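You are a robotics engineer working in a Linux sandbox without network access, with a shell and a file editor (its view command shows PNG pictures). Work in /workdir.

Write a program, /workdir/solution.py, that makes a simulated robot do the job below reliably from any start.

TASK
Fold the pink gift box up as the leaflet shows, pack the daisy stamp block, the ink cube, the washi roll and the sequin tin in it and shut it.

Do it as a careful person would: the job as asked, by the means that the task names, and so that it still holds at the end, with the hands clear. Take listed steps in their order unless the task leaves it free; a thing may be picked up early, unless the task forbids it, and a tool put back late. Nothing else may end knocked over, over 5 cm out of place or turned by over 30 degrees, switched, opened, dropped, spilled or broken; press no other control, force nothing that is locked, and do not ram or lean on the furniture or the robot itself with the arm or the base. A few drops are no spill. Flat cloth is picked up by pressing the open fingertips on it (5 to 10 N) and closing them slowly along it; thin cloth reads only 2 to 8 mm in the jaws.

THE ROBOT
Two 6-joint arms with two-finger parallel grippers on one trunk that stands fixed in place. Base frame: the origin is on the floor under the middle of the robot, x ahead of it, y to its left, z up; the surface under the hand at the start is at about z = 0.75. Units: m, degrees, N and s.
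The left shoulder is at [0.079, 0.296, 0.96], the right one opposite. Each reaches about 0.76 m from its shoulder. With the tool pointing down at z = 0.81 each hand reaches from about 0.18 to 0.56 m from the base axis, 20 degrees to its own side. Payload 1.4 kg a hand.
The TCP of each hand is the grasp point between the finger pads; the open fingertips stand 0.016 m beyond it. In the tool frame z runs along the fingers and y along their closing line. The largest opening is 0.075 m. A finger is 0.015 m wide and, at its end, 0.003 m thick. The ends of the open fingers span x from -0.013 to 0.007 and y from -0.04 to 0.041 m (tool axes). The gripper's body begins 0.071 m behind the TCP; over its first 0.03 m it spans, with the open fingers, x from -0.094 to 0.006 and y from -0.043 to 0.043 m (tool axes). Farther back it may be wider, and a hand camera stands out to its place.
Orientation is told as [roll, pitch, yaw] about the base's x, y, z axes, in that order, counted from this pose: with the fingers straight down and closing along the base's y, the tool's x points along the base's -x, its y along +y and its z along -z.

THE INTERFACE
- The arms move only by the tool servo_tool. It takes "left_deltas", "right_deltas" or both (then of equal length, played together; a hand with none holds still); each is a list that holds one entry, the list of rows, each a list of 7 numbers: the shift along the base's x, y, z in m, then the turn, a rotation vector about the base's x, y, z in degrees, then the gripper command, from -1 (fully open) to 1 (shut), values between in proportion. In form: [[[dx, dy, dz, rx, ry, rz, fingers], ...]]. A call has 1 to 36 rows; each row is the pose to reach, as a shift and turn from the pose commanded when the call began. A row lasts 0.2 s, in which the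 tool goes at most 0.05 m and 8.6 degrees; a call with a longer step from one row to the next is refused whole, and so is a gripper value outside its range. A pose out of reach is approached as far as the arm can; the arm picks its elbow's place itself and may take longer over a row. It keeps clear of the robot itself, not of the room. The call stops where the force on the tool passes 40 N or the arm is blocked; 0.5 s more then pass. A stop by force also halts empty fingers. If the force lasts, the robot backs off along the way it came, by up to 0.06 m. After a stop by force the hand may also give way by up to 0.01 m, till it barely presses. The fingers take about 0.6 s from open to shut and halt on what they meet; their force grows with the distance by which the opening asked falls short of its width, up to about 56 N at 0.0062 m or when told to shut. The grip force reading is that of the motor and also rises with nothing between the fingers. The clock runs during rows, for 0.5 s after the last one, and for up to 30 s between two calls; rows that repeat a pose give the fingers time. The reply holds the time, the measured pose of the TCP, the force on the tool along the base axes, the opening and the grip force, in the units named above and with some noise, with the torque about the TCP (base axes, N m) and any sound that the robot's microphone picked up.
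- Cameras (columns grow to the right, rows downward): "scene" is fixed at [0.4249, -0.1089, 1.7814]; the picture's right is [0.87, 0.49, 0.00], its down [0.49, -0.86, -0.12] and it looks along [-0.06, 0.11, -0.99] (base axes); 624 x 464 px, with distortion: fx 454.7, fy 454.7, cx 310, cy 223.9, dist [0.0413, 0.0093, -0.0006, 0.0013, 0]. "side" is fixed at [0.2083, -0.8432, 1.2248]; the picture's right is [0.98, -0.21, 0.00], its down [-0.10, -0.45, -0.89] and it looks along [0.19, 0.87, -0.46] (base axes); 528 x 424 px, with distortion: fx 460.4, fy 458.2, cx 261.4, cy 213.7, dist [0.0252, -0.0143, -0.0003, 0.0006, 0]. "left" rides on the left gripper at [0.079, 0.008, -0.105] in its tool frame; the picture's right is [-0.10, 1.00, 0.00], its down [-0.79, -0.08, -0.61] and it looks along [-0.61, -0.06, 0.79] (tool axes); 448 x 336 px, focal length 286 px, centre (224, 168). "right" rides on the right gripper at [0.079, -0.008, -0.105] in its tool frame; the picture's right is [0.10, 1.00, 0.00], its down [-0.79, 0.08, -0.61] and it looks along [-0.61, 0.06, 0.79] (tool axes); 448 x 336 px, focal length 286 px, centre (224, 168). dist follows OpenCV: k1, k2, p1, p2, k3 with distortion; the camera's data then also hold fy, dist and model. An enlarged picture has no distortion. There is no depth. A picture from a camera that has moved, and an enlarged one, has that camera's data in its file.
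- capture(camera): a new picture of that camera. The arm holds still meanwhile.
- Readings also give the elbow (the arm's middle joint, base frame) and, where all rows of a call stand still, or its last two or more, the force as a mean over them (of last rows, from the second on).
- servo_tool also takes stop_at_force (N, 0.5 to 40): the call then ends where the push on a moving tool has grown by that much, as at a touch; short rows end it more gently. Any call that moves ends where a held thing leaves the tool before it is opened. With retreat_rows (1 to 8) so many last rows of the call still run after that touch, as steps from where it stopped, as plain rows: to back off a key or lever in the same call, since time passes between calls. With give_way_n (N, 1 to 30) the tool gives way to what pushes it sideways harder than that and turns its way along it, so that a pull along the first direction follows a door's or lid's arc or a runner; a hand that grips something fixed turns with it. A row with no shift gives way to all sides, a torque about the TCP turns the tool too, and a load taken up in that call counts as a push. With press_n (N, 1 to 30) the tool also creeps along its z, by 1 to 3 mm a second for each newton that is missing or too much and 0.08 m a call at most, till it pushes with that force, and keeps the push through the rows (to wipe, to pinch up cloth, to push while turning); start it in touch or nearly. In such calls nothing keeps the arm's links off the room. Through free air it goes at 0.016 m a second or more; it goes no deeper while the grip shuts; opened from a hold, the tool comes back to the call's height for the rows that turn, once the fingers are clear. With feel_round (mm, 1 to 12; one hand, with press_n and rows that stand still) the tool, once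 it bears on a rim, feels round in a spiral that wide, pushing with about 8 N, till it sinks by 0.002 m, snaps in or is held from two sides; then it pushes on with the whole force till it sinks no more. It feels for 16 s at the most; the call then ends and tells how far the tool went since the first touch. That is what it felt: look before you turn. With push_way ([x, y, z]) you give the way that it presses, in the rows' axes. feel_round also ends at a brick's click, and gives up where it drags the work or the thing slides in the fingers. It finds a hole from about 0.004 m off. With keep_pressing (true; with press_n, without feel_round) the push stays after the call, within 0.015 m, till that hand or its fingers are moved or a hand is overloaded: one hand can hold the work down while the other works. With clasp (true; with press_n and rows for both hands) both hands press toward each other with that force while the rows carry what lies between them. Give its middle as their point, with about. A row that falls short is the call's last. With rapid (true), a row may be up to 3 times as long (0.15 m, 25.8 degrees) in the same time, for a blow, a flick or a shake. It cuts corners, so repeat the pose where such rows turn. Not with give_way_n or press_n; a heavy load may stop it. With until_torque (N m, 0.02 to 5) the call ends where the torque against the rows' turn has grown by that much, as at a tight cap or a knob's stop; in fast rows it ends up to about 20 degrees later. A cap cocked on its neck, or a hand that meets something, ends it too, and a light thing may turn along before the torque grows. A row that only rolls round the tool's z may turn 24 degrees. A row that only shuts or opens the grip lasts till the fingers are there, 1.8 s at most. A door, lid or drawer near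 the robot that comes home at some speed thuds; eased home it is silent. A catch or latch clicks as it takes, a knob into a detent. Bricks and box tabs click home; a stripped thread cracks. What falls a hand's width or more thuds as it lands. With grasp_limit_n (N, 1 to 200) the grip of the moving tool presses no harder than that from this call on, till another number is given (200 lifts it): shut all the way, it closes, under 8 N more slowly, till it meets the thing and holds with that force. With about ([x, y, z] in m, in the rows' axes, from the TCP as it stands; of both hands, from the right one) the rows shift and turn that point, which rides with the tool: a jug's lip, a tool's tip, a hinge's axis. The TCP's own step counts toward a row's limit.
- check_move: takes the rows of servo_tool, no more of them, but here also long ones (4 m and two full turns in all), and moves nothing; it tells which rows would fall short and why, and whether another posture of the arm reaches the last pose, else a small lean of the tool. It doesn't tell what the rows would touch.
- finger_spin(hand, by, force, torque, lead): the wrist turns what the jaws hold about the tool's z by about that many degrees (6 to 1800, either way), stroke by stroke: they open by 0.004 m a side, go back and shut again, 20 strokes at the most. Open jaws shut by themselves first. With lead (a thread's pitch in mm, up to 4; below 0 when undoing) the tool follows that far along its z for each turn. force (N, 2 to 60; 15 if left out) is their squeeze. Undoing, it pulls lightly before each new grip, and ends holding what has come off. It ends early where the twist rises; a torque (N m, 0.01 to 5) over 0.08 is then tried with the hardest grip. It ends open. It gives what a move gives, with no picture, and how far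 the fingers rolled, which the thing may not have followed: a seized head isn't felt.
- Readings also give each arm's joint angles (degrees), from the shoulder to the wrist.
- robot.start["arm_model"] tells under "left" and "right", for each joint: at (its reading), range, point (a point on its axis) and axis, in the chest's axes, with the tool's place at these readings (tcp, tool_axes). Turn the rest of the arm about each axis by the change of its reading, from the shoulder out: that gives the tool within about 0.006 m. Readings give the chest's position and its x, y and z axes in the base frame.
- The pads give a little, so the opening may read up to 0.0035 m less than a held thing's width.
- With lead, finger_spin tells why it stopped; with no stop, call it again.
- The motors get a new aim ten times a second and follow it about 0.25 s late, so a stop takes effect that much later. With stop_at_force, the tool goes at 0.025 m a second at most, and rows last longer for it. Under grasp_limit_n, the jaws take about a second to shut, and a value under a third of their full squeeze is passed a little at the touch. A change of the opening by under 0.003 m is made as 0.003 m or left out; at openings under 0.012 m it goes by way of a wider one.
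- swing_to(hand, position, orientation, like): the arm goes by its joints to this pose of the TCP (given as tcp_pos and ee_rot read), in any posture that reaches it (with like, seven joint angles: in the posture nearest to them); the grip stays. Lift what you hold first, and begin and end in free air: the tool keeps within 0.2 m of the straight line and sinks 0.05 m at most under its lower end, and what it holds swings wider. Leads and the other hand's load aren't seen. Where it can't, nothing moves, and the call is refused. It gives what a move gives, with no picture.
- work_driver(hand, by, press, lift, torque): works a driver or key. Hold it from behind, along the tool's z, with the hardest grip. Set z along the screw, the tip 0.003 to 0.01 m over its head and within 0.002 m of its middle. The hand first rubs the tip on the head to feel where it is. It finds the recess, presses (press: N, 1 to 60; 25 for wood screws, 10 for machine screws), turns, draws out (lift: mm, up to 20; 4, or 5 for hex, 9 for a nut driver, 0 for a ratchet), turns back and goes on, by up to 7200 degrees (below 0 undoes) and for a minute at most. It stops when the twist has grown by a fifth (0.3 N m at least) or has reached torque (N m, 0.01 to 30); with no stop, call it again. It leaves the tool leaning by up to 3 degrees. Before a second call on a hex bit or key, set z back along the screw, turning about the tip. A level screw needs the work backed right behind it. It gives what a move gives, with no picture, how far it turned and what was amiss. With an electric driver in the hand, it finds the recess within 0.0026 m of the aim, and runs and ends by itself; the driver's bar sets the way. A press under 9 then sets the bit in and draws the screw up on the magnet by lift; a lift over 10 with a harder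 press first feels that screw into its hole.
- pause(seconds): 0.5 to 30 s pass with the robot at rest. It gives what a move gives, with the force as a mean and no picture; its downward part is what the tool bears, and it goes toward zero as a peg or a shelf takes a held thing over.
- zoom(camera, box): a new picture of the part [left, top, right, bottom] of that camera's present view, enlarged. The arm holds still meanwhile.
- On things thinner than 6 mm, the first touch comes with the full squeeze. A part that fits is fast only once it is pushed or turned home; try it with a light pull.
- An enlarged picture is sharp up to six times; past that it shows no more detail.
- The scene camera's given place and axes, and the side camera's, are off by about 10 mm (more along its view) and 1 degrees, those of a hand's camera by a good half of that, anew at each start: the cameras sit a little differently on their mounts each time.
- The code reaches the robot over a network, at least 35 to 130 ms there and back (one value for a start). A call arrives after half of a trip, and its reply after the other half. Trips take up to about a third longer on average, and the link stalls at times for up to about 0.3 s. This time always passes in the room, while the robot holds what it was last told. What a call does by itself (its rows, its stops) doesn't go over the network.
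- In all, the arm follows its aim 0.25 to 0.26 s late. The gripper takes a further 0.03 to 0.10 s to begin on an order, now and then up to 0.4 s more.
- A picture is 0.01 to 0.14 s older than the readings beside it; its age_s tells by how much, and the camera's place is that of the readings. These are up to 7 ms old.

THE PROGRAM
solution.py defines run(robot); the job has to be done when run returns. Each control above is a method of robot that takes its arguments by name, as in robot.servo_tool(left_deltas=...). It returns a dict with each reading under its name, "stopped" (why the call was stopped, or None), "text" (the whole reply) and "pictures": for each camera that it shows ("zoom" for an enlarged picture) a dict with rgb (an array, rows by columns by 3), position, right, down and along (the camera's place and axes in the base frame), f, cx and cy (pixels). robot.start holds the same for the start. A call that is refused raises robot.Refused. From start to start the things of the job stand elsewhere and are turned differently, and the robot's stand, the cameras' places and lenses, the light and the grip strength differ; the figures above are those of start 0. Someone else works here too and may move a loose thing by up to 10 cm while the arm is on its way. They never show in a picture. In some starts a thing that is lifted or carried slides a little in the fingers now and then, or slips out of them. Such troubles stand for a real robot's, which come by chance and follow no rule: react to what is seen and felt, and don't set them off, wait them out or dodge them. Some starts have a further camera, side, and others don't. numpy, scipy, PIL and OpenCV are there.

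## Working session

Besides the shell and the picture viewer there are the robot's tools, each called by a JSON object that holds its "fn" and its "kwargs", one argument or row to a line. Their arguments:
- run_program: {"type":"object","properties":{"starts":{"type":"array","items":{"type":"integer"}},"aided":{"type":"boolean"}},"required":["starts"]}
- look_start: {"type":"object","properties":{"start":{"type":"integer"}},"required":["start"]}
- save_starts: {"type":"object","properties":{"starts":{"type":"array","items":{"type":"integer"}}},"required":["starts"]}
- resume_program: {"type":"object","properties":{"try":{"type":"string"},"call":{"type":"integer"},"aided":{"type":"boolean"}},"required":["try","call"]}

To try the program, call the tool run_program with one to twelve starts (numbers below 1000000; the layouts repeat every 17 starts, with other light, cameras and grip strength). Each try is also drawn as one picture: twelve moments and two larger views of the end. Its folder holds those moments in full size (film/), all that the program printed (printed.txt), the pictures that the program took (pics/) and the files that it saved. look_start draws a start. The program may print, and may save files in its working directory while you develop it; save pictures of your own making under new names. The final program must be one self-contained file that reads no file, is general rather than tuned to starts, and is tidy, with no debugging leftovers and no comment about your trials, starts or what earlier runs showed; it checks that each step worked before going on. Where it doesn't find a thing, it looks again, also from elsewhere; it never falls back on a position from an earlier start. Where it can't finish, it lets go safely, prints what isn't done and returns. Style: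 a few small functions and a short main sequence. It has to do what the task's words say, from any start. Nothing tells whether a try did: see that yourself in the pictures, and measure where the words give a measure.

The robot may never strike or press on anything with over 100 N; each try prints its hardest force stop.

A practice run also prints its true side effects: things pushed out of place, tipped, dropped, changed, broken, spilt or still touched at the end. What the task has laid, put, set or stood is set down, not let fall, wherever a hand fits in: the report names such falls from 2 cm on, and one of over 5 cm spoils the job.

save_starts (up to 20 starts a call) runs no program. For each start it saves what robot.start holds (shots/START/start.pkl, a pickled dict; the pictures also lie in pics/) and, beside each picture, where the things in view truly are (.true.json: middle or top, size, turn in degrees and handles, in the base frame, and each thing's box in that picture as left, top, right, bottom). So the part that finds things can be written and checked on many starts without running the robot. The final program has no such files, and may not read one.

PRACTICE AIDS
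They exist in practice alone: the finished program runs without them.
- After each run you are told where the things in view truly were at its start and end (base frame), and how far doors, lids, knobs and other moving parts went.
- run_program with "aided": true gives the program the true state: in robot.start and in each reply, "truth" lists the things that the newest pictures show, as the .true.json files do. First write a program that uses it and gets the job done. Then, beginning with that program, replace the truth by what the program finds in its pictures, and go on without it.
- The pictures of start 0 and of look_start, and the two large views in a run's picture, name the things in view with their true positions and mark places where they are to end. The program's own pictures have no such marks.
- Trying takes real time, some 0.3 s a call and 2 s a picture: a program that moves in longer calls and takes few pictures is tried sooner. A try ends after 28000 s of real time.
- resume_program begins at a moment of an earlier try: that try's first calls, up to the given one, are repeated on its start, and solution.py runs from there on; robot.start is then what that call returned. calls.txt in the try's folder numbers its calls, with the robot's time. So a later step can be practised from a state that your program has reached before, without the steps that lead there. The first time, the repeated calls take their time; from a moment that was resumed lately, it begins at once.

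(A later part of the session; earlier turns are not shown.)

```bash
cd /workdir && ls && wc -l src/*.py && cat src/e_steps.py
```

```text
dg.py
dry17.py
dryall.py
ed.py
exp.py
exp_lid_ok.py
kin.py
kin2.py
ld.py
lg.sh
lib0.py
lib1.py
lookoff.py
mk.py
mont.py
off.py
pics
runs
shots
smoke.py
solution.py
src
src_hook
src_v1
src_v2
src_v3
start0
v.sh
vis0.py
   80 src/a_geom.py
  290 src/b_arm.py
   69 src/c_box.py
  349 src/d_eye.py
   77 src/dev.py
  630 src/e_steps.py
 1495 total


# ---------------------------------------------------------------- getting ready

UPRIGHT = 83  # the least angle of a side wall


def reaching(heading, out=25):
    """The hand leans out along a heading and closes across it."""
    return turn(Z, heading) @ turn(Y, -out) @ DOWN


def viewpoint(arm, target, out=10, sideways=0, spin=0, height=100):
    """A pose of the hand from which its camera looks at a point."""
    for more in *range(0, 50, 5), *range(-5, -40, -5):
        R = turn(Z, arm.heading(target)) @ turn(Y, -out - more) @ turn(X, sideways) @ turn(Z, spin) @ DOWN
        camera, sight = R @ (82, 0, -122) + height * Z, R @ (-0.5, 0, 0.87)
        at = target - camera + sight * camera[2] / sight[2] + height * Z
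        if at[0] > 230 and arm.reaches(pose(at, R)):
            return at, R


def peer(bench, arm, target, height=100):
    """A view of a point from the hand's camera."""
    found = viewpoint(arm, target, height=height)
    if found:
        arm.travel(np.eye(4), *found, 75, height=height)
    return bench.hand_view(arm)


def inspect(bench, arm, name, target, height=100):
    """Let go of the box and measure a crease from a hand and then, with the arms clear, from above."""
    bench.let_go()
    view = peer(bench, arm, apply(bench.place, target), height)
    arm.park()
    bench.look(name, view)


def until(bench, done, attempt, complaint, tries=3, crease=None):
    """Repeat an attempt till its result is seen; after a mishap let go and look afresh."""
    for _ in range(tries):
        if done():
            return
        try:
            attempt()
        except Stuck:
            log('MISHAP', complaint, '|', traceback.format_exc().splitlines()[-1][17:], re.findall(r', in (\w+)', traceback.format_exc())[2:])  #dev
            bench.let_go()
            bench.place = bench.search(bench.scene_view())
            bench.look(crease)
    if not done():
        raise Stuck(complaint)


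def true_up(bench, arm, targets):
    leans = [(10, 0, 0), (15, -20, 50), (20, 0, 90), (5, 25, 40), (-10, 0, 0), (15, 20, -50), (20, 0, -90), (5, -25, -40)]

    def attempt():
        poses = [viewpoint(arm, apply(bench.place, y * Y), *angles) for y, angles in zip(targets * 4, leans)]
        calibrate(bench, arm, filter(None, poses))

    until(bench, lambda: arm.errors.any(), attempt, f"the {arm.name} hand could not be trued up")


def survey(bench):
    """Find the blank and the free part of the table: from above, failing that with each hand's help."""
    bench.let_go()
    for arm in None, bench.right, bench.left:
        bench.place = bench.search(peer(bench, arm, 450 * X, 200) if arm else bench.scene_view())
        bench.let_go()
        with suppress(Stuck):
            find_blank(bench)
            return find_room(bench)
    raise Stuck("the flat box or the board was not found")


def prepare(bench):
    survey(bench)
    true_box(bench)  #dev
    true_up(bench, bench.right, (-130, 60, 90))
    true_up(bench, bench.left, (100, 130))


def hold(bench, arm, at, R, gap, force=27):
    """Press the card to the table with the fingertips, leaning out further where the reach is short."""
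    axis = turn(Z, arm.heading(bench.place[:3, 3])) @ Y @ bench.place[:3, :3]
    R = arm.first_reachable(bench.place, [(*at, -8), (*at, 60)], (turn(axis, -out) @ R for out in range(0, 40, 4)))
    arm.travel(bench.place, (*at, 10), R, gap)
    arm.touch()
    arm.go(push=-force * Z)
    show(bench, arm, 'hold')  #dev


def drag(bench, arm, goal):
    """Slide the flat blank by its centre of weight; that cannot turn it."""
    hold(bench, arm, (0, -60), reaching(arm.heading(goal[:3, 3]) - yaw_of(bench.place), 0), 4, 16)
    first, way = arm.aim()[:3, 3], apply(inv(bench.place), goal[:3, 3])
    arm.go(push=4.5 * way / norm(way) - 16 * Z)
    for t in [*np.linspace(0, 1, int(norm(way) / 10) + 2)[1:], 1, 1, 1, 1, 1]:
        if (first + way - arm.at()) @ way > 3 * norm(way):
            arm.follow(first + way * t, least=(-10, -10, -16), most=(10, 10, -16))
    show(bench, arm, 'dragged %s' % (arm.push @ arm.frame[:3, :3]).round())  #dev
    arm.plan(push=0 * Z).plan(first + way + 20 * Z).go(first + way + 80 * Z, gap=75)


def carry(bench, arm, goal, side=1):
    """Slide the box by a side wall; the grip also sets that wall upright."""
    at = np.array([96.5 * side, -20, 25])
    R = arm.first_reachable(bench.place, [at, at + 55 * Z],
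                            (turn(Y, -out * side) @ turn(Z, 90) @ DOWN for out in range(0, 30, 5)))
    arm.travel(bench.place, at, R, 70, height=80)
    arm.settle(2)
    arm.go(gap=3, grip=0, squeeze=20)
    arm.frame = goal
    arm.go(at, R, grip=0, pace=8, squeeze=20)
    arm.plan(gap=45).plan(at + 35 * Z).go(at + 55 * Z, gap=75)


def move_box(bench, x, y, yaw, support=60, room=()):
    """Bring the box as near to a handy place as the table's edge, the leaflet and the board allow.

    `support` is how much table its middle needs toward the robot; `room` lists points that the fingers need.
    """
    flat, R = bench.angles["far side"] + bench.angles["near side"] < UPRIGHT, turn(Z, yaw)
    card = on_rim(panel_poses(np.eye(4), bench.angles))
    outline = np.vstack([card, *room])
    x += bench.right.offset((x - 100, y, 30))[0]
    x = max(min(x, bench.far - (outline @ R[0]).max()), bench.edge + support)
    for aside in range(0, 100, 5):
        goal = pose((x, y - aside, 0), R)
        swept = [apply(advance(bench.place, between(bench.place, goal) * t), card) for t in (0.4, 0.7)]
        if cdist(np.vstack([*swept, apply(goal, outline)])[:, :2], bench.board).min() > (20 if flat else 14):
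            break
    log('goal', round(x), round(y - aside), round(yaw))  #dev

    def there():
        off, clear = between(bench.place, goal), apply(bench.place, outline)[:, 0].max() < bench.far + 8
        return clear and (norm(off[:3]) < 30 if flat else norm(off[:3]) < 10 and abs(off[5]) < 3)

    def slide():
        bench.left.park()
        (drag if flat else carry)(bench, bench.right, goal)
        bench.place = goal
        bench.look(None, bench.hand_view(bench.right))

    until(bench, there, slide, "the box could not be slid into reach", 5)


# ---------------------------------------------------------------- folding with one hand

def stand(arm, crease, foot, along, R, finger, sidestep):
    """Stand one fingertip on the card beside a crease, the other one beyond the panel's edge."""
    arm.travel(crease, (foot - sidestep, along, 10), R, 75, finger, height=70)
    arm.go((foot, along, 10), pace=6)
    arm.settle()
    arm.touch()
    return arm.at()[0]


def step_off(bench, name, foot, along, R):
    """Let go, and measure the panel from both its sides."""
    arm, views = bench.right, []
    arm.gap = arm.opening()
    arm.plan(push=-8 * Z).go(gap=75, push=-5 * Z, pace=6)
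    arm.plan(push=0 * Z).plan((foot - 5, along, 62), R)
    for places in range(-15, 30, 10), range(100, 30, -10):
        x = next((x for x in places if arm.reaches(arm.frame @ pose((x, along, 75), R))), 30)
        arm.go((x, along, 75), pace=20)
        views.append(bench.hand_view(arm))
    bench.look(name, *views)


def stroke(bench, name, length, along, spin, roll, squeeze=16):
    """Clamp a panel between its edge and a fingertip on its parent, and roll the hand to raise it."""
    def tilted(degrees):
        return turn(Y, degrees) @ turn(Z, spin) @ DOWN

    def span(tilt):
        rise = min(length * sin(angle) + foot * sin(tilt), 0.98 * length)
        return foot * cos(tilt) + np.sqrt(length ** 2 - rise ** 2)

    arm, angle, inner = bench.right, max(0, bench.angles[name]), -np.sign(spin)
    flat = angle < 10
    foot = min(70 - length * cos(angle) - HALF_CARD * sin(angle), 0.75 * length)
    foot = stand(arm, bench.crease(name), foot, along, tilted(-2.8 if flat else 2), inner, 0 if flat else 20)
    if flat:
        arm.finger = 0.3 * inner
        arm.go(push=-22 * Z)
        arm.go(grip=span(0) - 16, rows=4, squeeze=15)
        arm.q, arm.gap, arm.finger = arm.joints(), arm.opening(), inner
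        show(bench, arm, 'clamp')  #dev
        arm.go(R=tilted(4), grip=arm.gap - 8, rows=6, squeeze=17)
    else:
        arm.plan(push=-22 * Z).go(gap=span(0))
    show(bench, arm, 'begun')  #dev
    for tilt in 4 + (roll - 4) * np.linspace(0.1, 1, 14) ** 1.5:
        arm.plan(R=tilted(tilt), gap=span(tilt), grip=span(tilt) - 8)
    arm.play(squeeze)
    show(bench, arm, 'roll')  #dev
    if angle > 35:
        bench.robot.pause(seconds=8)
    step_off(bench, name, foot, along, tilted(0))


def lay_over(bench, name, length, along, spin, over):
    """Stand one finger clear of a raised panel, lay the panel over with the other and let the crease set."""
    def across(degrees):
        x = foot * (1 + 0.63 * cos(degrees)) + np.interp(degrees, (125, 150), (1.5, 4))
        z = foot * 0.63 * sin(degrees) - HALF_CARD * (1 + cos(degrees))
        return dict(R=turn(Y, np.degrees(np.arctan2(z, x))) @ turn(Z, spin) @ DOWN, gap=min(75, np.hypot(x, z)))

    arm, angle, upright = bench.right, bench.angles[name], turn(Y, 6) @ turn(Z, spin) @ DOWN
    foot = stand(arm, bench.crease(name), min(57, 70 - length * cos(angle)), along, upright, -np.sign(spin), 15)
    arm.plan(push=-27 * Z)
    for degrees in np.linspace(angle - 5, over, 14):
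        arm.plan(**across(degrees))
    arm.play(squeeze=20)
    show(bench, arm, 'over %d' % over)  #dev
    bench.robot.pause(seconds=15)
    step_off(bench, name, foot - 5, along, upright)


def fold_up(bench, name, grasp, least, over, place, roll=40):
    """Work a panel up till it stays at the least angle; card springs back, so it is bent further than that."""
    overs = iter(range(over, 360, 6))

    def attempt():
        move_box(bench, *place)
        if bench.angles[name] > grasp[0] + 8:
            lay_over(bench, name, *grasp, min(next(overs), 170))
        else:
            stroke(bench, name, *grasp, roll)

    until(bench, lambda: bench.angles[name] > least, attempt, f"the {name} would not stand up", 11, name)


def fold_sides(bench):
    first_place = 400, min(-170, bench.place[1, 3]), yaw_of(bench.place), 100, [(160, -30, 0)]
    fold_up(bench, "far side", (48, 30, -90), UPRIGHT, 155, first_place, roll=54)
    fold_up(bench, "near side", (48, -30, 90), UPRIGHT, 155, (390, -215, -11, 105, [(-20, 225, 0)]))


def fold_lid_flaps(bench):
    fold_up(bench, "far wing", (39.7, 225, 90), 89, 161, (380, -150, 0, 75, [(150, -225, 0)]))
    fold_up(bench, "near wing", (39.7, -225, -90), 89, 161, (380, -150, 0, 100))
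    fold_up(bench, "flap", (39, 15, -90), 63, 120, (380, -150, 0, 100))


# ---------------------------------------------------------------- folding with both hands

def sweep_ear(bench, arm, sx, sy):
    """Sweep an ear round with one finger and pinch it toward its side wall."""
    out, inward, reach, over = sy * Y, -sx * X, 42, 145
    hinge = np.array([96.5 * sx, 89.3 * sy, 16])
    start = hinge + reach * out - 30 * inward
    R = arm.first_reachable(bench.place, [start - 12 * inward + 50 * Z, hinge + reach * (0.3 * inward - 0.8 * out)],
                            (turn(Y, -lean) @ turn(Z, spin * sy) @ turn(Y, 21) @ DOWN
                             for lean in sorted(range(-12, 40, 4), key=abs) for spin in range(90, 60, -5)))
    start -= inward * max(0, -40 * R[:, 2] @ inward)
    arm.travel(bench.place, start - 60 * R[:, 2], R, 12, sx * sy, height=85)
    arm.go(start)
    arm.settle(2)
    show(bench, arm, 'ear %s' % rotvec(R @ DOWN).round())  #dev
    for angle in np.linspace(0, over, 11):
        tip = hinge + reach * (cos(angle - 2) * out + sin(angle - 2) * inward)
        backing = hinge + 32 * Z - 20 * out - np.interp(angle, (120, over), (22, 3)) * inward
        arm.plan(tip, gap=abs((tip - backing) @ R[:, 1]),
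                 push=1.5 * (cos(min(angle, 90)) * inward - sin(angle) * out), pace=8)
    arm.play()
    show(bench, arm, 'swept')  #dev
    bench.robot.pause(seconds=10)
    arm.plan(hinge + 5 * out + 45 * inward, gap=70, push=0 * Z).go(hinge + 80 * out + 45 * inward + 60 * Z, gap=75)


def straighten(bench, side):
    """Set a side wall upright again if it has been bent out."""
    name = "far side" if side > 0 else "near side"
    if bench.angles[name] < UPRIGHT - 3:
        bench.let_go()
        carry(bench, bench.right, bench.place, side)
        inspect(bench, bench.right, name, 0 * Z)


def fold_ear(bench, name):
    """The hand at that end folds an ear in while the other one holds the blank down."""
    sx, sy = (1 if word in name else -1 for word in ("far", "front"))
    arm, holder = (bench.left, bench.right)[::sy]

    def attempt():
        move_box(bench, 384 - 6 * sy, -215, -11, 50, [(145 * sx, 135 * sy, 0), (-20, 225, 0)])
        if not holder.push.any():
            arm.park()
            hold(bench, holder, (15, -118 * sy), turn(X, 20 * sy) @ turn(Z, 90 * sy) @ DOWN, 60)
            bench.look(None, bench.hand_view(holder))
        sweep_ear(bench, arm, sx, sy)
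        bench.angles[name] = 86
        bench.look(name, peer(bench, arm, apply(bench.place, (100 * sx + 20, 130 * sy, 0)), 90))
        straighten(bench, sx)

    until(bench, lambda: bench.angles[name] > 72, attempt, f"the {name} would not stay in", 4, name)


def fold_ears(bench):
    for end in "back", "front":
        fold_ear(bench, f"near {end} ear")
        fold_ear(bench, f"far {end} ear")
        bench.let_go()


def toward(degrees):
    return cos(degrees) * Y + sin(degrees) * Z


def lean(degrees, out=22):
    """The hand closes along the box and leans toward its front."""
    return turn(X, -degrees) @ turn(Y, -out) @ DOWN


FRONT_HINGE = np.array([-20, 86.5, HALF_CARD])


def raise_front(arm, first):
    """Slip a finger under the inner wall and raise the front wall by it."""
    def under(front):
        return FRONT_HINGE + 48.2 * toward(front) + 30 * toward(front + 35) + 4 * toward(front - 55)

    start, before = under(first) if first > 10 else FRONT_HINGE + (0, 78, 6), 0 * Z
    arm.travel(arm.other.frame, start + 31 * Y, lean(41), 0, -1)
    arm.settle()
    arm.go(start, pace=6)
    show(None, arm, 'under')  #dev
    for front in np.arange(90, first - 5, -9)[::-1]:
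        push, gap = 2.5 * toward(front + 100), np.interp(front, (45, 90), (0, 50))
        arm.follow(under(front), lean(min(50, 41 + front / 3)), gap, push - before, (-1.5, -6, -16), (1.5, 1, 5))
        before = push
        if front % 45 == 0: show(None, arm, front)  #dev


def raise_front_again(arm, first):
    """Push a front wall upright that has sprung back with its inner wall already folded over."""
    def outside(front):
        return FRONT_HINGE + 30 * toward(front) + 2 * toward(front - 90)

    arm.travel(arm.other.frame, outside(first) + 45 * Y, lean(52), 60, 1)
    arm.settle()
    for front in np.linspace(first, 90, 6):
        arm.plan(outside(front), pace=6)
    arm.go(push=-3 * Y)
    show(None, arm, 'again')  #dev
    arm.finger = -1


def roll_over(arm, first):
    """Roll the inner wall over the ears, while the other finger comes up behind the front wall."""
    before = -2.5 * Y
    for over in range(first, 214, 8):
        at = FRONT_HINGE + 48.2 * Z + 6.6 * toward(min(over, 185)) + 28 * toward(over) + 3 * toward(over - 90)
        tilt = np.interp(over, (115, 150, 185, 213), (50, 45, 33, 18))
        gap = (89 + np.interp(over, (115, 150, 185), (15, 6, 0)) - at[1]) / cos(tilt)
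        push = -3.5 * Y - np.interp(over, (115, 180, 200, 213), (2, 5, 8, 7)) * Z
        arm.follow(at, lean(tilt), gap, push - before, (-1.5, -6, -12), (1.5, -2.5, 0))
        before = push
        if over in (149, 181, 213): show(None, arm, (over, (arm.push @ arm.frame[:3, :3]).round().astype(int).tolist()))  #dev


def click_tabs(arm):
    """Pinch the double wall at its foot, then wipe it down till the tabs click into their slots."""
    R = arm.first_reachable(arm.frame, [(-20, 75, 35)], (lean(0, out) for out in range(22, 45, 4)))
    arm.finger, arm.q, arm.clicked = 1, arm.joints(), False
    arm.go((-20, 88, 24), R, 30, -3 * Z, rows=8)
    show(None, arm, 'upright')  #dev
    for force in (10, 18, 26):
        if arm.at()[2] > 12:
            arm.go((-20, 88, 8), push=-force * Z, pace=4)
            show(None, arm, 'low')  #dev
    for grip in (8.5, 7.5, 9.5, 6.5):
        arm.go(gap=10, push=-3 * Z, grip=4, rows=10, squeeze=35)
        show(None, arm, 'squeezed')  #dev
        if arm.opening() < 6:
            raise Stuck("the double wall is not between the fingers")
        arm.plan(gap=16, grip=16, rows=3).go((-20, 88, 30), push=4 * Z, pace=5)
        arm.go(gap=10, push=0 * Z, grip=grip, rows=5)
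        show(None, arm, 'gripped')  #dev
        arm.go((-20, 88, 10), push=-22 * Z, grip=grip, rows=12)
        show(None, arm, 'drawn')  #dev
        arm.go(push=0 * Z, grip=grip)
        if arm.clicked:
            break
    arm.finger = 0
    arm.go((-20, 83, 20), gap=44)


def fold_front(bench):
    def attempt():
        until(bench, lambda: bench.angles["front"] + bench.angles["top"] > 14,
              lambda: stroke(bench, "top", 51.8, -25, 90, roll=48, squeeze=9), "the inner wall's edge would not lift", 6, "top")
        hold(bench, bench.right, (-20, -40), turn(X, 22) @ DOWN, 4)
        sprung = bench.angles["top"] + bench.angles["inner"] > 80
        (raise_front_again if sprung else raise_front)(bench.left, max(0, bench.angles["front"]))
        roll_over(bench.left, 181 if sprung else 133)
        click_tabs(bench.left)
        bench.angles.update(dict.fromkeys(("near side", "far side", "near front ear", "far front ear"), 89))
        inspect(bench, bench.left, "front", 50 * Y)

    def locked():
        return bench.angles["front"] > 80 and bench.angles["top"] + bench.angles["inner"] > 160

    until(bench, locked, attempt, "the front wall did not lock", 4, "front")


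def on_lid(back, lid, along, under=0):
    """A point of the lid, so far along from its hinge and under its middle plane."""
    out = 180 - back - lid
    return HALF_CARD * Z - 86.5 * Y + 48.2 * toward(180 - back) + along * toward(out) + under * toward(out - 90)


def raise_back(bench):
    """Lift the lid by its flap, so that the back wall's crease takes a set."""
    arm = bench.right

    def grip(back, depth=20):
        flap = bench.angles["flap"]
        return on_lid(back, 0, 162.8 + depth * cos(flap), depth * sin(flap)), lean(flap + 0.72 * back - 78)

    def attempt():
        first = bench.angles["back"]
        arm.travel(bench.place, *grip(first, 70), 34)
        hold(bench, bench.left, (0, 30), lean(22), 4)
        arm.go(*grip(first))
        arm.settle(2)
        arm.go(gap=3, grip=0, rows=4, squeeze=20)
        for back in np.linspace(first, 84, 9):
            arm.plan(*grip(back), push=1.2 * toward(90 - back), grip=0)
        arm.go(grip=0, rows=45, squeeze=20)
        show(bench, arm, 'up')  #dev
        for back in (75, 65, 55, 46):
            arm.plan(*grip(back), push=0 * Z, grip=0)
        arm.play(squeeze=20)
        arm.plan(gap=30).plan(*grip(46, 60)).go(grip(46, 60)[0] + 60 * Z)
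        bench.angles["back"] = 35
        inspect(bench, bench.left, "back", 0 * Z)

    move_box(bench, 380, -150, 0)
    until(bench, lambda: bench.angles["back"] > 22, attempt, "the back wall would not come up", 3, "back")


# ---------------------------------------------------------------- packing

GENTLY = dict(grip=0, squeeze=14)
SPOTS = dict(zip(THINGS, ((-38, -30), (40, -25), (-38, 26), (42, 26))))


def locate(bench, name):
    """Look for a thing from above, then from the hand. Returns its pose and what stands in the fingers' way."""
    def views():
        bench.let_go()
        yield bench.scene_view()
        for target in np.linspace((*bench.board.mean(0), 0), bench.place[:3, 3], 3):
            yield peer(bench, bench.left, target, 170)

    for view in views():
        things = {other: find_thing(view, other) for other in THINGS}
        thing, card = things.pop(name), on_rim(panel_poses(bench.place, bench.angles))
        if thing is not None:
            ring = [(23 * cos(angle), 23 * sin(angle), TOP) for angle in range(0, 360, 20)]
            return thing, np.vstack([card[card[:, 2] > 15], *(apply(T, ring) for T in things.values() if T is not None)])
        log('NOTE not seen', name)  #dev
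    raise Stuck(f"the {name} was not found")


def grasp(arm, name, thing, obstacles):
    """The place and turn of the hand round a thing: handy for the arm, the fingers clear of the obstacles."""
    def awkwardness(way):
        x, y, _ = apply(inv(pose(at, reaching(*way))), obstacles).T
        clearance = np.hypot(np.maximum(0, abs(x + 3) - 10), abs(y) - THINGS[name][0] / 2 - 14).min()
        return abs(way[0] - arm.heading(at) + 10) + 3 * way[1] - 12 * min(clearance, 12)

    at = thing[:3, 3] + 11 * Z
    headings = yaw_of(thing) + np.arange(-270, 180, 90 if name in SQUARE else 10)
    ways = sorted(((heading, out) for heading in headings for out in (25, 35)), key=awkwardness)
    return at, arm.first_reachable(np.eye(4), [at, at + 60 * Z], (reaching(*way) for way in ways))


def pick(bench, name, thing, obstacles):
    """Take a thing in the left hand, after a second look from close by; tell whether it is held."""
    arm, width = bench.left, THINGS[name][0]
    at, R = grasp(arm, name, thing, obstacles)
    arm.travel(np.eye(4), at + 58 * Z - 10 * R[:, 2], R, 75)
    thing = find_thing(bench.hand_view(arm), name)
    log(name, at, thing is not None and thing[:3, 3], [(apply(bench.to_mine, world(t['centre'])), t['tilt']) for t in bench.robot.truth if t['name'] == name])  #dev
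    if thing is None or norm(thing[:2, 3] - at[:2]) > 25:
        log('NOTE moved or unseen', name, thing is None)  #dev
        return False
    at, R = grasp(arm, name, thing, obstacles)
    arm.plan(at + 45 * Z, R, min(75, width + 28)).go(at, pace=8)
    if arm.at()[2] > TOP - 7:
        log('NOTE landed', name, arm.at()[2])  #dev
        return False
    arm.go(gap=width, rows=3, **GENTLY)
    show(bench, arm, 'took')  #dev
    return abs(arm.opening() - width) < 8


def put(bench, spot):
    """Carry what is held low over the front wall; tell whether it was set down in the box."""
    bench.look()
    arm = bench.left
    R = arm.first_reachable(bench.place, [(*spot, 7), (*spot, 70)],
                            (reaching(heading, out) for out in (25, 31, 37) for heading in (-90, -75, -60)))
    arm.frame = bench.place
    try:
        for at, turned in ((*arm.aim()[:2, 3], 68), None), ((*spot, 68), R), ((*spot, 16), R):
            arm.go(at, turned, pace=18, **GENTLY)
            if arm.opening() < 15:
                log('NOTE slipped', at)  #dev
                return False
        arm.go((*spot, 5), push=-Z, pace=4, **GENTLY)
    except Stuck:
        arm.touch(**GENTLY)
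        return False
    show(None, arm, 'down')  #dev
    arm.plan(gap=arm.opening() + 12, push=0 * Z, rows=3).go((*spot, 80))
    return True


def pack(bench, name, set_down):
    """Go on till a thing has been set down in the box and is seen there."""
    for _ in range(8):
        thing, obstacles = locate(bench, name)
        if set_down and all(abs(inv(bench.place) @ thing)[:2, 3] < (82, 72)):
            return
        set_down = False
        with suppress(Stuck):
            set_down = pick(bench, name, thing, obstacles) and put(bench, SPOTS[name])
    raise Stuck(f"the {name} is not in the box")


def pack_things(bench):
    for set_down in False, True:
        for name in THINGS:
            pack(bench, name, set_down)


# ---------------------------------------------------------------- shutting

def hooked(tilt):
    """One finger leans on the front wall's inner edge, its tip in the box: place, turn, opening."""
    return np.array([0, 78.4, 51.2]) - 10 * toward(90 - tilt), lean(tilt), (14 + 10 * sin(tilt)) / cos(tilt)


def lower_lid(arm, lid, force):
    arm.follow(on_lid(90, lid, 100, -2), lean(lid / 3 - 55), least=(0, -1, -force), most=(0, 4, 0))
    if lid in (30, 60, 70, 76, 84): show(None, arm, lid)  #dev
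    if arm.at()[2] - arm.aim()[2, 3] > 12:
        raise Stuck("the lid is caught")


def swing_lid_over(bench):
    """The left hand holds the front wall down while the right one pushes the lid up and over."""
    left, right, first, lid = bench.left, bench.right, bench.angles["back"], max(0, bench.angles["lid"])
    left.travel(bench.place, (0, 85, 62), lean(45), 40, -1)
    left.settle()
    left.touch()
    left.go(push=-20 * Z - 2 * Y)
    show(bench, left, 'hold')  #dev
    right.travel(bench.place, on_lid(first, lid, 190 - lid, -20 - lid / 2), lean(lid / 3 - 55), 0, 1, height=230)
    right.plan(on_lid(first, lid, 150 - lid, -8))
    for back in np.linspace(first, 90, 7):
        along = np.interp(back + lid, (34, 65, 90), (150, 135, 100))
        right.plan(on_lid(back, lid, along, -2), push=toward(90 - back - lid))
    right.go(push=2 * Y)
    for angle in np.arange(60, lid, -6)[::-1]:
        lower_lid(right, angle, 7)


def tuck_flap(left, right):
    """Guide the flap in behind the front wall, with a finger as a shoehorn."""
    left.go(push=0 * Z)
    left.go(*hooked(50), pace=5)
    show(None, left, 'horn')  #dev
    for lid in (64, 67, 70):
        lower_lid(right, lid, 1)
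    for tilt in (42, 34, 26, 20):
        left.go(*hooked(tilt), pace=6)
    show(None, left, 'levered')  #dev
    for lid, tilt in ((73, 22), (76, 25), (79, 28), (82, 31), (84, 34)):
        left.go(*hooked(tilt))
        lower_lid(right, lid, 5)
    left.plan(gap=40).go(hooked(34)[0] + 70 * toward(56), pace=6)


def shut_lid(bench):
    left, right = bench.left, bench.right

    def down():
        return bench.angles["back"] + bench.angles["lid"]

    def attempt():
        if down() < 160:
            swing_lid_over(bench)
            tuck_flap(left, right)
        else:
            right.travel(bench.place, on_lid(90, down() - 90, 100, -15), lean(-27), 0, 1)
        right.go(on_lid(90, 91, 100, -4), push=-4 * Z, pace=4)
        show(bench, right, 'pressed')  #dev
        bench.robot.pause(seconds=15)
        inspect(bench, left, "lid", 90 * Y)

    inspect(bench, left, "back", 0 * Z)
    until(bench, lambda: down() > 176, attempt, "the lid does not stay shut", 3, "lid")


# ---------------------------------------------------------------- the job

STEPS = {"finding the box": prepare, "folding the sides": fold_sides, "folding the ears": fold_ears,
         "locking the front wall": fold_front, "folding the lid's flaps": fold_lid_flaps,
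         "raising the back wall": raise_back, "packing": pack_things, "shutting the lid": shut_lid}


def run(robot):
    bench, undone = Bench(robot), list(STEPS)
    try:
        while undone:
            STEPS[undone[0]](bench)
            undone.pop(0)
        print("The box is folded, packed and shut.")
    except (Stuck, robot.Refused) as trouble:
        print(f"Stopped: {trouble}. Not done: {', '.join(undone)}.")
    finally:
        bench.let_go()
```

```bash
cd /workdir && cat src/a_geom.py src/b_arm.py
```

```text
"""Fold the pink gift box, pack the four craft things in it and shut it.

Lengths are in mm, angles in degrees, forces in N. The world frame is the robot's
base frame lifted to the table top.
"""
import re
from contextlib import suppress

import cv2
import numpy as np
from numpy.linalg import inv, norm
from scipy.optimize import least_squares
from scipy.spatial.distance import cdist
from scipy.spatial.transform import Rotation

X, Y, Z = np.eye(3)
DOWN = np.diag([-1.0, 1.0, -1.0])


class Stuck(Exception):
    """A step cannot be carried out."""


# ---------------------------------------------------------------- geometry

def world(metres):
    return np.array(metres) * 1000 - 750 * Z


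def turn(axis, degrees):
    return cv2.Rodrigues(np.asarray(axis, float) * np.radians(degrees))[0]


def rotvec(R):
    return np.degrees(Rotation.from_matrix(R).as_rotvec())


def yaw_of(T):
    return np.degrees(np.arctan2(T[1, 0], T[0, 0]))


def pose(at=(0, 0, 0), R=np.eye(3)):
    T = np.eye(4)
    T[:3, :3], T[:3, 3] = R, at
    return T


def about(point, axis, degrees):
    R = turn(axis, degrees)
    return pose(point - R @ point, R)


def nudge(x):
    return pose(x[:3], turn(x[3:], 1))


def between(A, B):
    """Shift and rotation vector that lead from pose A to pose B."""
    return np.r_[B[:3, 3] - A[:3, 3], rotvec(B[:3, :3] @ A[:3, :3].T)]


def advance(A, step):
    return pose(A[:3, 3] + step[:3], turn(step[3:], 1) @ A[:3, :3])


def apply(T, points):
    return np.asarray(points, float) @ T[:3, :3].T + T[:3, 3]


def sin(degrees):
    return np.sin(np.radians(degrees))


def cos(degrees):
    return np.cos(np.radians(degrees))


def stated_pose(picture):
    axes = np.c_[picture["right"], picture["down"], picture["along"]]
    return pose(world(picture["position"]), Rotation.from_matrix(axes).as_matrix())


# ---------------------------------------------------------------- the arms

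JOINTS = [0, 1, 3, 4, 5, 6]
STIFFNESS = np.radians([80, 80, 80, 10, 10, 10]) * 1000  # N mm per degree
FRICTION = np.array([0.37, 0.31, 0.33, 0.8, 0.85, 0.9])  # degrees that a joint trails
FRICTION_PER_LEVER = np.array([0, 2.33, 2.3, 5, 5, 0]) / 1000
SAG_PER_LEVER = np.array([0, 2.5, 0, 9, 13, 0]) / 1000
FLEX = np.array([0.06, 0.05, 0.05, 0.9, 1, 0.9]) / 1000  # degrees per N mm that the readings miss
BACKLASH = 0.11
MOST_LEAD = 30  # degrees by which a push may turn the commanded pose
# Spread of what is calibrated: joint zeros, joint gains, arm base, camera mount.
ERROR_SPREAD = np.r_[[1.5] * 3, [4] * 3, [0.5] * 6, [20] * 3, [1.5] * 3, [0.5] * 6]
TIPS = pose(16 * Z)
HAND = [(6, -43, -75), (6, 43, -75), (-97, -43, -75), (-97, 43, -75), (79, 0, -105)]
TRUNK = 188  # the hand has to stay ahead of this x
PARKED = np.array([-50, 10, 90, 75, 90, 0])


def in_short_steps(last, rows):
    steps = []
    for goal, fingers in rows:
        step = between(last, goal)
        n = int(max(norm(step[:3]) / 48, norm(step[3:]) / 8.2)) + 1
        steps += [(advance(last, step * (k + 1) / n), fingers) for k in range(n)]
        last = goal
    return steps


class Arm:
    """A soft arm, steered by where its fingertips truly are.

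    Moves are given in `frame`. They lead the point between the fingertips or, with
    finger = 1 or -1, the tip on that side of the tool's y.
    """

    def __init__(self, robot, name):
        self.robot, self.name, self.reply = robot, name, robot.start
        model, chest = robot.start["arm_model"][name], world(robot.start["chest position"])
        self.home, ranges, points, axes = (np.array(model[key])[JOINTS]
                                           for key in ("at", "range", "point", "axis"))
        self.low, self.high = ranges.T
        self.low[2] = 38  # a straighter elbow does not follow its commands
        self.points, self.axes = points * 1000 + chest, axes / norm(axes, axis=1)[:, None]
        tool_axes = Rotation.from_matrix(np.transpose(model["tool_axes"])).as_matrix()
        self.tool = self.command = pose(np.array(model["tcp"]) * 1000 + chest, tool_axes)
        self.mount = self.stated_mount = inv(self.tool) @ stated_pose(robot.start["pictures"][name])
        self.errors, self.frame = np.zeros(len(ERROR_SPREAD)), np.eye(4)
        self.q, self.way, self.trim = self.home.copy(), np.zeros(6), np.zeros(6)
        self.gap, self.finger, self.push, self.clicked = 75.0, 0, np.zeros(3), False
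        self.rows, self.last_row, self.squeeze, self.adrift, self.other = [], (self.tool, -1), 25, False, None

    def chain(self, q):
        """The TCP as the robot reads it, and each joint's place and axis."""
        T, points, axes = np.eye(4), [], []
        for point, axis, angle in zip(self.points, self.axes, q - self.home):
            points.append(apply(T, point))
            axes.append(T[:3, :3] @ axis)
            T = T @ about(point, axis, angle)
        return T @ self.tool, np.array(points), np.array(axes)

    def torques(self, q, point, force):
        T, points, axes = self.chain(q)
        return (axes * np.cross(apply(T, point) - points, force)).sum(1)

    def true_tool(self, q, way=0, errors=None):
        e = self.errors if errors is None else errors
        slack = SAG_PER_LEVER * self.torques(q, (-44, 0, -120), -Z) - BACKLASH * way
        q = q + slack + e[:6] + e[6:12] * np.radians(q - self.home)
        return pose(400 * X) @ nudge(e[12:18]) @ pose(-400 * X) @ self.chain(q)[0]

    def true_camera(self, q, way, errors):
        return self.true_tool(q, way, errors) @ nudge(errors[18:]) @ self.mount

    def solve(self, goal, q, true=True):
        """Joint readings that bring the TCP to the goal, and what is then missing."""
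        low, high = (self.low + 3, self.high - 3) if true else (self.low - 30, self.high + 30)
        for _ in range(40):
            T, points, axes = self.chain(q)
            miss = between(self.true_tool(q) if true else T, goal) * [1, 1, 1, 2, 2, 2]
            if norm(miss) < 0.03:
                break
            J = np.c_[np.radians(np.cross(axes, T[:3, 3] - points)), 2 * axes].T
            for joint in (2, 5, 3, 0):
                step = np.linalg.solve(J.T @ J + 0.003 * np.eye(6), J.T @ miss)
                if q[joint] == (high if step[joint] > 0 else low)[joint]:
                    J[:, joint] = 0
            step /= max(1, abs(step).max() / 15)
            q = np.clip(q + step, low, high)
        return q, norm(miss)

    def reaches(self, T):
        q, miss = self.solve(T @ inv(TIPS), self.home)
        return miss < 1 and apply(self.chain(q)[0], HAND)[:, 0].min() > TRUNK

    def offset(self, point):
        """How far the hand's body truly is from where it is read, with the fingers at a point."""
        q = self.solve(pose(point, DOWN), self.home)[0]
        return apply(self.true_tool(q) - self.chain(q)[0], -75 * Z)

    def first_reachable(self, frame, points, turns):
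        """The first of the turns in which the fingertips reach all points."""
        for R in turns:
            if all(self.reaches(frame @ pose(at, R)) for at in points):
                return R
        raise Stuck(f"the {self.name} hand cannot reach")

    def heading(self, point):
        return np.degrees(np.arctan2(point[1] - self.points[0, 1], point[0] - self.points[0, 0]))

    def read(self, key):
        return np.array(self.reply[f"{self.name}_{key}"])

    def joints(self):
        R = Rotation.from_euler("xyz", self.read("ee_rot"), degrees=True).as_matrix() @ DOWN
        return self.solve(pose(world(self.read("tcp_pos")), R), self.read("joint angles")[JOINTS], False)[0]

    def opening(self):
        return self.read("opening") * 1000

    def led(self):
        return TIPS @ pose(self.finger * self.gap / 2 * Y)

    def aim(self, q=None):
        return inv(self.frame) @ self.true_tool(self.q if q is None else q) @ self.led()

    def at(self):
        return self.aim(self.joints() - FLEX * self.load())[:3, 3]

    def load(self):
        torques = self.torques(self.q, self.led()[:3, 3], self.push)
        return torques / max(1, norm(torques * (1 / STIFFNESS + FLEX) @ self.chain(self.q)[2]) / MOST_LEAD)

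    def queue(self, q, grip=None):
        """Add a row that leads the joints by their friction and by the push that is wanted."""
        self.way = np.clip(self.way + 12 * (q - self.q), -1, 1)
        self.trim *= np.exp(-abs(q - self.q) / 6)
        self.q = q
        lead = self.friction() * self.way + self.trim + self.load() * (1 / STIFFNESS + FLEX)
        goal = self.chain(np.clip(q + lead, self.low + 1, self.high - 1))[0]
        self.rows.append((goal, np.clip(1 - (self.gap if grip is None else grip) / 37.5, -1, 1)))

    def friction(self):
        return FRICTION + FRICTION_PER_LEVER * abs(self.torques(self.q, (-44, 0, -131), -Z))

    def plan(self, at=None, R=None, gap=None, push=None, grip=None, pace=12, rows=1):
        """Queue a straight move; what is left out stays. `grip` is an opening asked short of `gap`."""
        first, gap0, push0 = self.aim(), self.gap, self.push
        step = between(first, pose(first[:3, 3] if at is None else at, first[:3, :3] if R is None else R))
        gap = gap0 if gap is None else gap
        push = push0 if push is None else self.frame[:3, :3] @ push
        n = int(np.ceil(max(rows, norm(step[:3]) / pace, norm(step[3:]) / min(pace / 2.5, 8),
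                            abs(gap - gap0) / min(pace, 20), norm((push - push0) / [1.2, 1.2, 4]))))
        for t in np.arange(1, n + 1) / n:
            self.gap, self.push = gap0 + (gap - gap0) * t, push0 + (push - push0) * t
            q, miss = self.solve(self.frame @ advance(first, step * t) @ inv(self.led()), self.q)
            if miss > 2: log('IK short', self.name, round(miss), q)  #dev
            if miss > 15:
                raise Stuck(f"the {self.name} hand cannot reach")
            self.queue(q, grip)
        return self

    def play(self, squeeze=25):
        """Send the queued rows. Go on where card merely slid from the grip or the end is all but reached."""
        rows, self.rows, self.squeeze, stops = self.rows, [], squeeze, 0
        while rows:
            rows = in_short_steps(self.command, rows)
            self.last_row, done = rows[-1], self.send(rows[:36])
            (goal, fingers), rows, text = rows[done - 1], rows[done:], self.reply["text"]
            if re.search("left the tool|blocked", text) and stops < 3:
                step, stops = between(self.command, goal), stops + 1
                rows[:0] = [(advance(self.command, step * k / 8), fingers) for k in range(1, 9)]
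            elif "would meet" in text and norm(between(self.command, self.last_row[0])) < 40:
                return
            elif "would meet" in text or self.reply["stopped"]:
                self.q, self.push, self.way, self.trim = self.joints(), 0 * Z, np.zeros(6), np.zeros(6)
                self.last_row = self.command, fingers
                raise Stuck(f"the {self.name} arm was held up")

    def send(self, rows):
        """Make one call, keep track of the commanded pose and tell how many rows were played."""
        deltas = [np.r_[between(self.command, T) / [1e3, 1e3, 1e3, 1, 1, 1], fingers].tolist() for T, fingers in rows]
        self.reply = self.other.reply = self.robot.servo_tool(**{f"{self.name}_deltas": [deltas]},
                                                              grasp_limit_n=self.squeeze)
        remarks(self.reply)  #dev
        text, poses = self.reply["text"], [self.command, *(T for T, _ in rows)]
        ended = re.search(r"stopped in row (\d+)|row (\d+): the arm would meet[^;]*; short by ([\d.]+)", text)
        done = int(ended[1] or ended[2]) if ended else len(rows)
        self.command, self.clicked = poses[done], self.clicked or "click" in text
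        self.adrift |= bool(self.reply["stopped"]) or "out of reach" in text
        if self.reply["stopped"]:
            self.recover(poses[done - 1:done + 1])
        elif ended:
            back = between(poses[done], poses[done - 1])
            self.command = advance(poses[done], back * min(1, 1000 * float(ended[3]) / (norm(back[:3]) + 0.1)))
        return done

    def recover(self, step):
        """A stop sets both arms' commands to where they stood; the moving one has run on a little since."""
        first, last = (self.solve(T, self.q, False)[0] for T in step)
        run_on = np.clip(1.25 * (last - first), -self.friction(), self.friction())
        self.command, other, reply = self.chain(self.joints() - run_on)[0], self.other, self.reply
        other.command, other.adrift, other.rows = other.chain(other.joints())[0], True, [other.last_row]
        other.play(other.squeeze)
        self.reply = reply

    def go(self, *args, squeeze=25, **kwargs):
        self.plan(*args, **kwargs).play(squeeze)

    def follow(self, at, R=None, gap=None, more=0, least=-8, most=8):
        """A short move that pushes harder, within limits, as far as the card has kept the fingers from their aim."""
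        axes = self.frame[:3, :3]
        levers = np.array([self.torques(self.q, self.led()[:3, 3], axis) for axis in axes.T])
        give = np.radians(levers / STIFFNESS) @ levers.T + np.eye(3)
        push = self.push @ axes + more + np.linalg.solve(give, self.aim()[:3, 3] - self.at())
        self.go(at, R, gap, np.clip(push, least, most), rows=2)

    def settle(self, within=1.2):
        """Trim away what friction has left between the aim and the readings."""
        for _ in range(3):
            if norm(self.at() - self.aim()[:3, 3]) < within:
                break
            miss, friction = self.q - self.joints(), self.friction()
            held = friction * self.way + self.trim + miss
            off = abs(miss) > [0.05, 0.05, 0.07, 0.12, 0.15, 0.3]
            self.way = np.where(off, np.sign(miss), self.way)
            trim = np.where(held * self.way > 0.6 * friction, held, 0.85 * friction * self.way)
            self.trim = np.where(off, np.clip(trim - friction * self.way, -friction, friction), self.trim)
            self.go()

    def swing(self, q, height):
        """Queue a move through free air, joint by joint, that stays above a height."""
        first = self.q
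        n = int(abs(q - first).max() / 5) + 2
        for t in np.arange(1, n + 1) / n:
            self.queue(self.raised(first + (q - first) * (0.5 - cos(180 * t) / 2), height))

    def raised(self, q, height):
        T = self.true_tool(q)
        return self.solve(pose(max(0, height - (T @ TIPS)[2, 3]) * Z) @ T, q)[0]

    def rise(self, height):
        """Go up into free air. After a stop the commanded pose is unknown, so it is set anew there."""
        self.push = 0 * Z
        self.swing(self.raised(self.q, height), -50)
        if self.adrift:
            self.play()
            position = self.command[:3, 3] / 1000 + 0.75 * Z
            orientation = Rotation.from_matrix(self.command[:3, :3] @ DOWN).as_euler("xyz", degrees=True)
            with suppress(self.robot.Refused):
                self.reply = self.robot.swing_to(hand=self.name, like=self.read("joint angles").tolist(),
                                                 position=position.tolist(), orientation=orientation.tolist())
                remarks(self.reply)  #dev
                self.adrift = False

    def travel(self, frame, at, R, gap, finger=0, height=100):
        """Rise, cross over at a safe height and come down to a pose in a new frame."""
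        self.rise(height)
        self.frame, self.gap, self.finger = frame, gap, finger
        q, miss = self.solve(frame @ pose(at, R) @ inv(self.led()), self.home)
        if miss > 15:
            raise Stuck(f"the {self.name} hand cannot reach")
        self.swing(self.raised(q, height), height)
        self.plan().go(at, R, rows=2)

    def ease(self):
        """Stop pushing, then stop gripping."""
        if self.push.any():
            self.go(push=0 * Z)
        if self.read("grasp_force") > 3:
            self.go(gap=min(75, self.opening() + 14), rows=3)

    def park(self):
        if abs(self.q - PARKED).max() > 1:
            self.ease()
            self.rise(200)
            self.gap = 75
            self.swing(PARKED, 180)
            self.play()

    def touch(self, **grip):
        """Come down until the fingers bear, and take where they stand as the aim."""
        x, y, z = self.aim()[:3, 3]
        for height in np.arange(z - 3, -30, -3):
            self.go((x, y, height), **grip)
            if self.read("ft_force")[2] > 2 and self.at()[2] - self.aim()[2, 3] > 4:
                self.q = self.joints()
                return
        raise Stuck("the fingers found nothing to bear on")
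```

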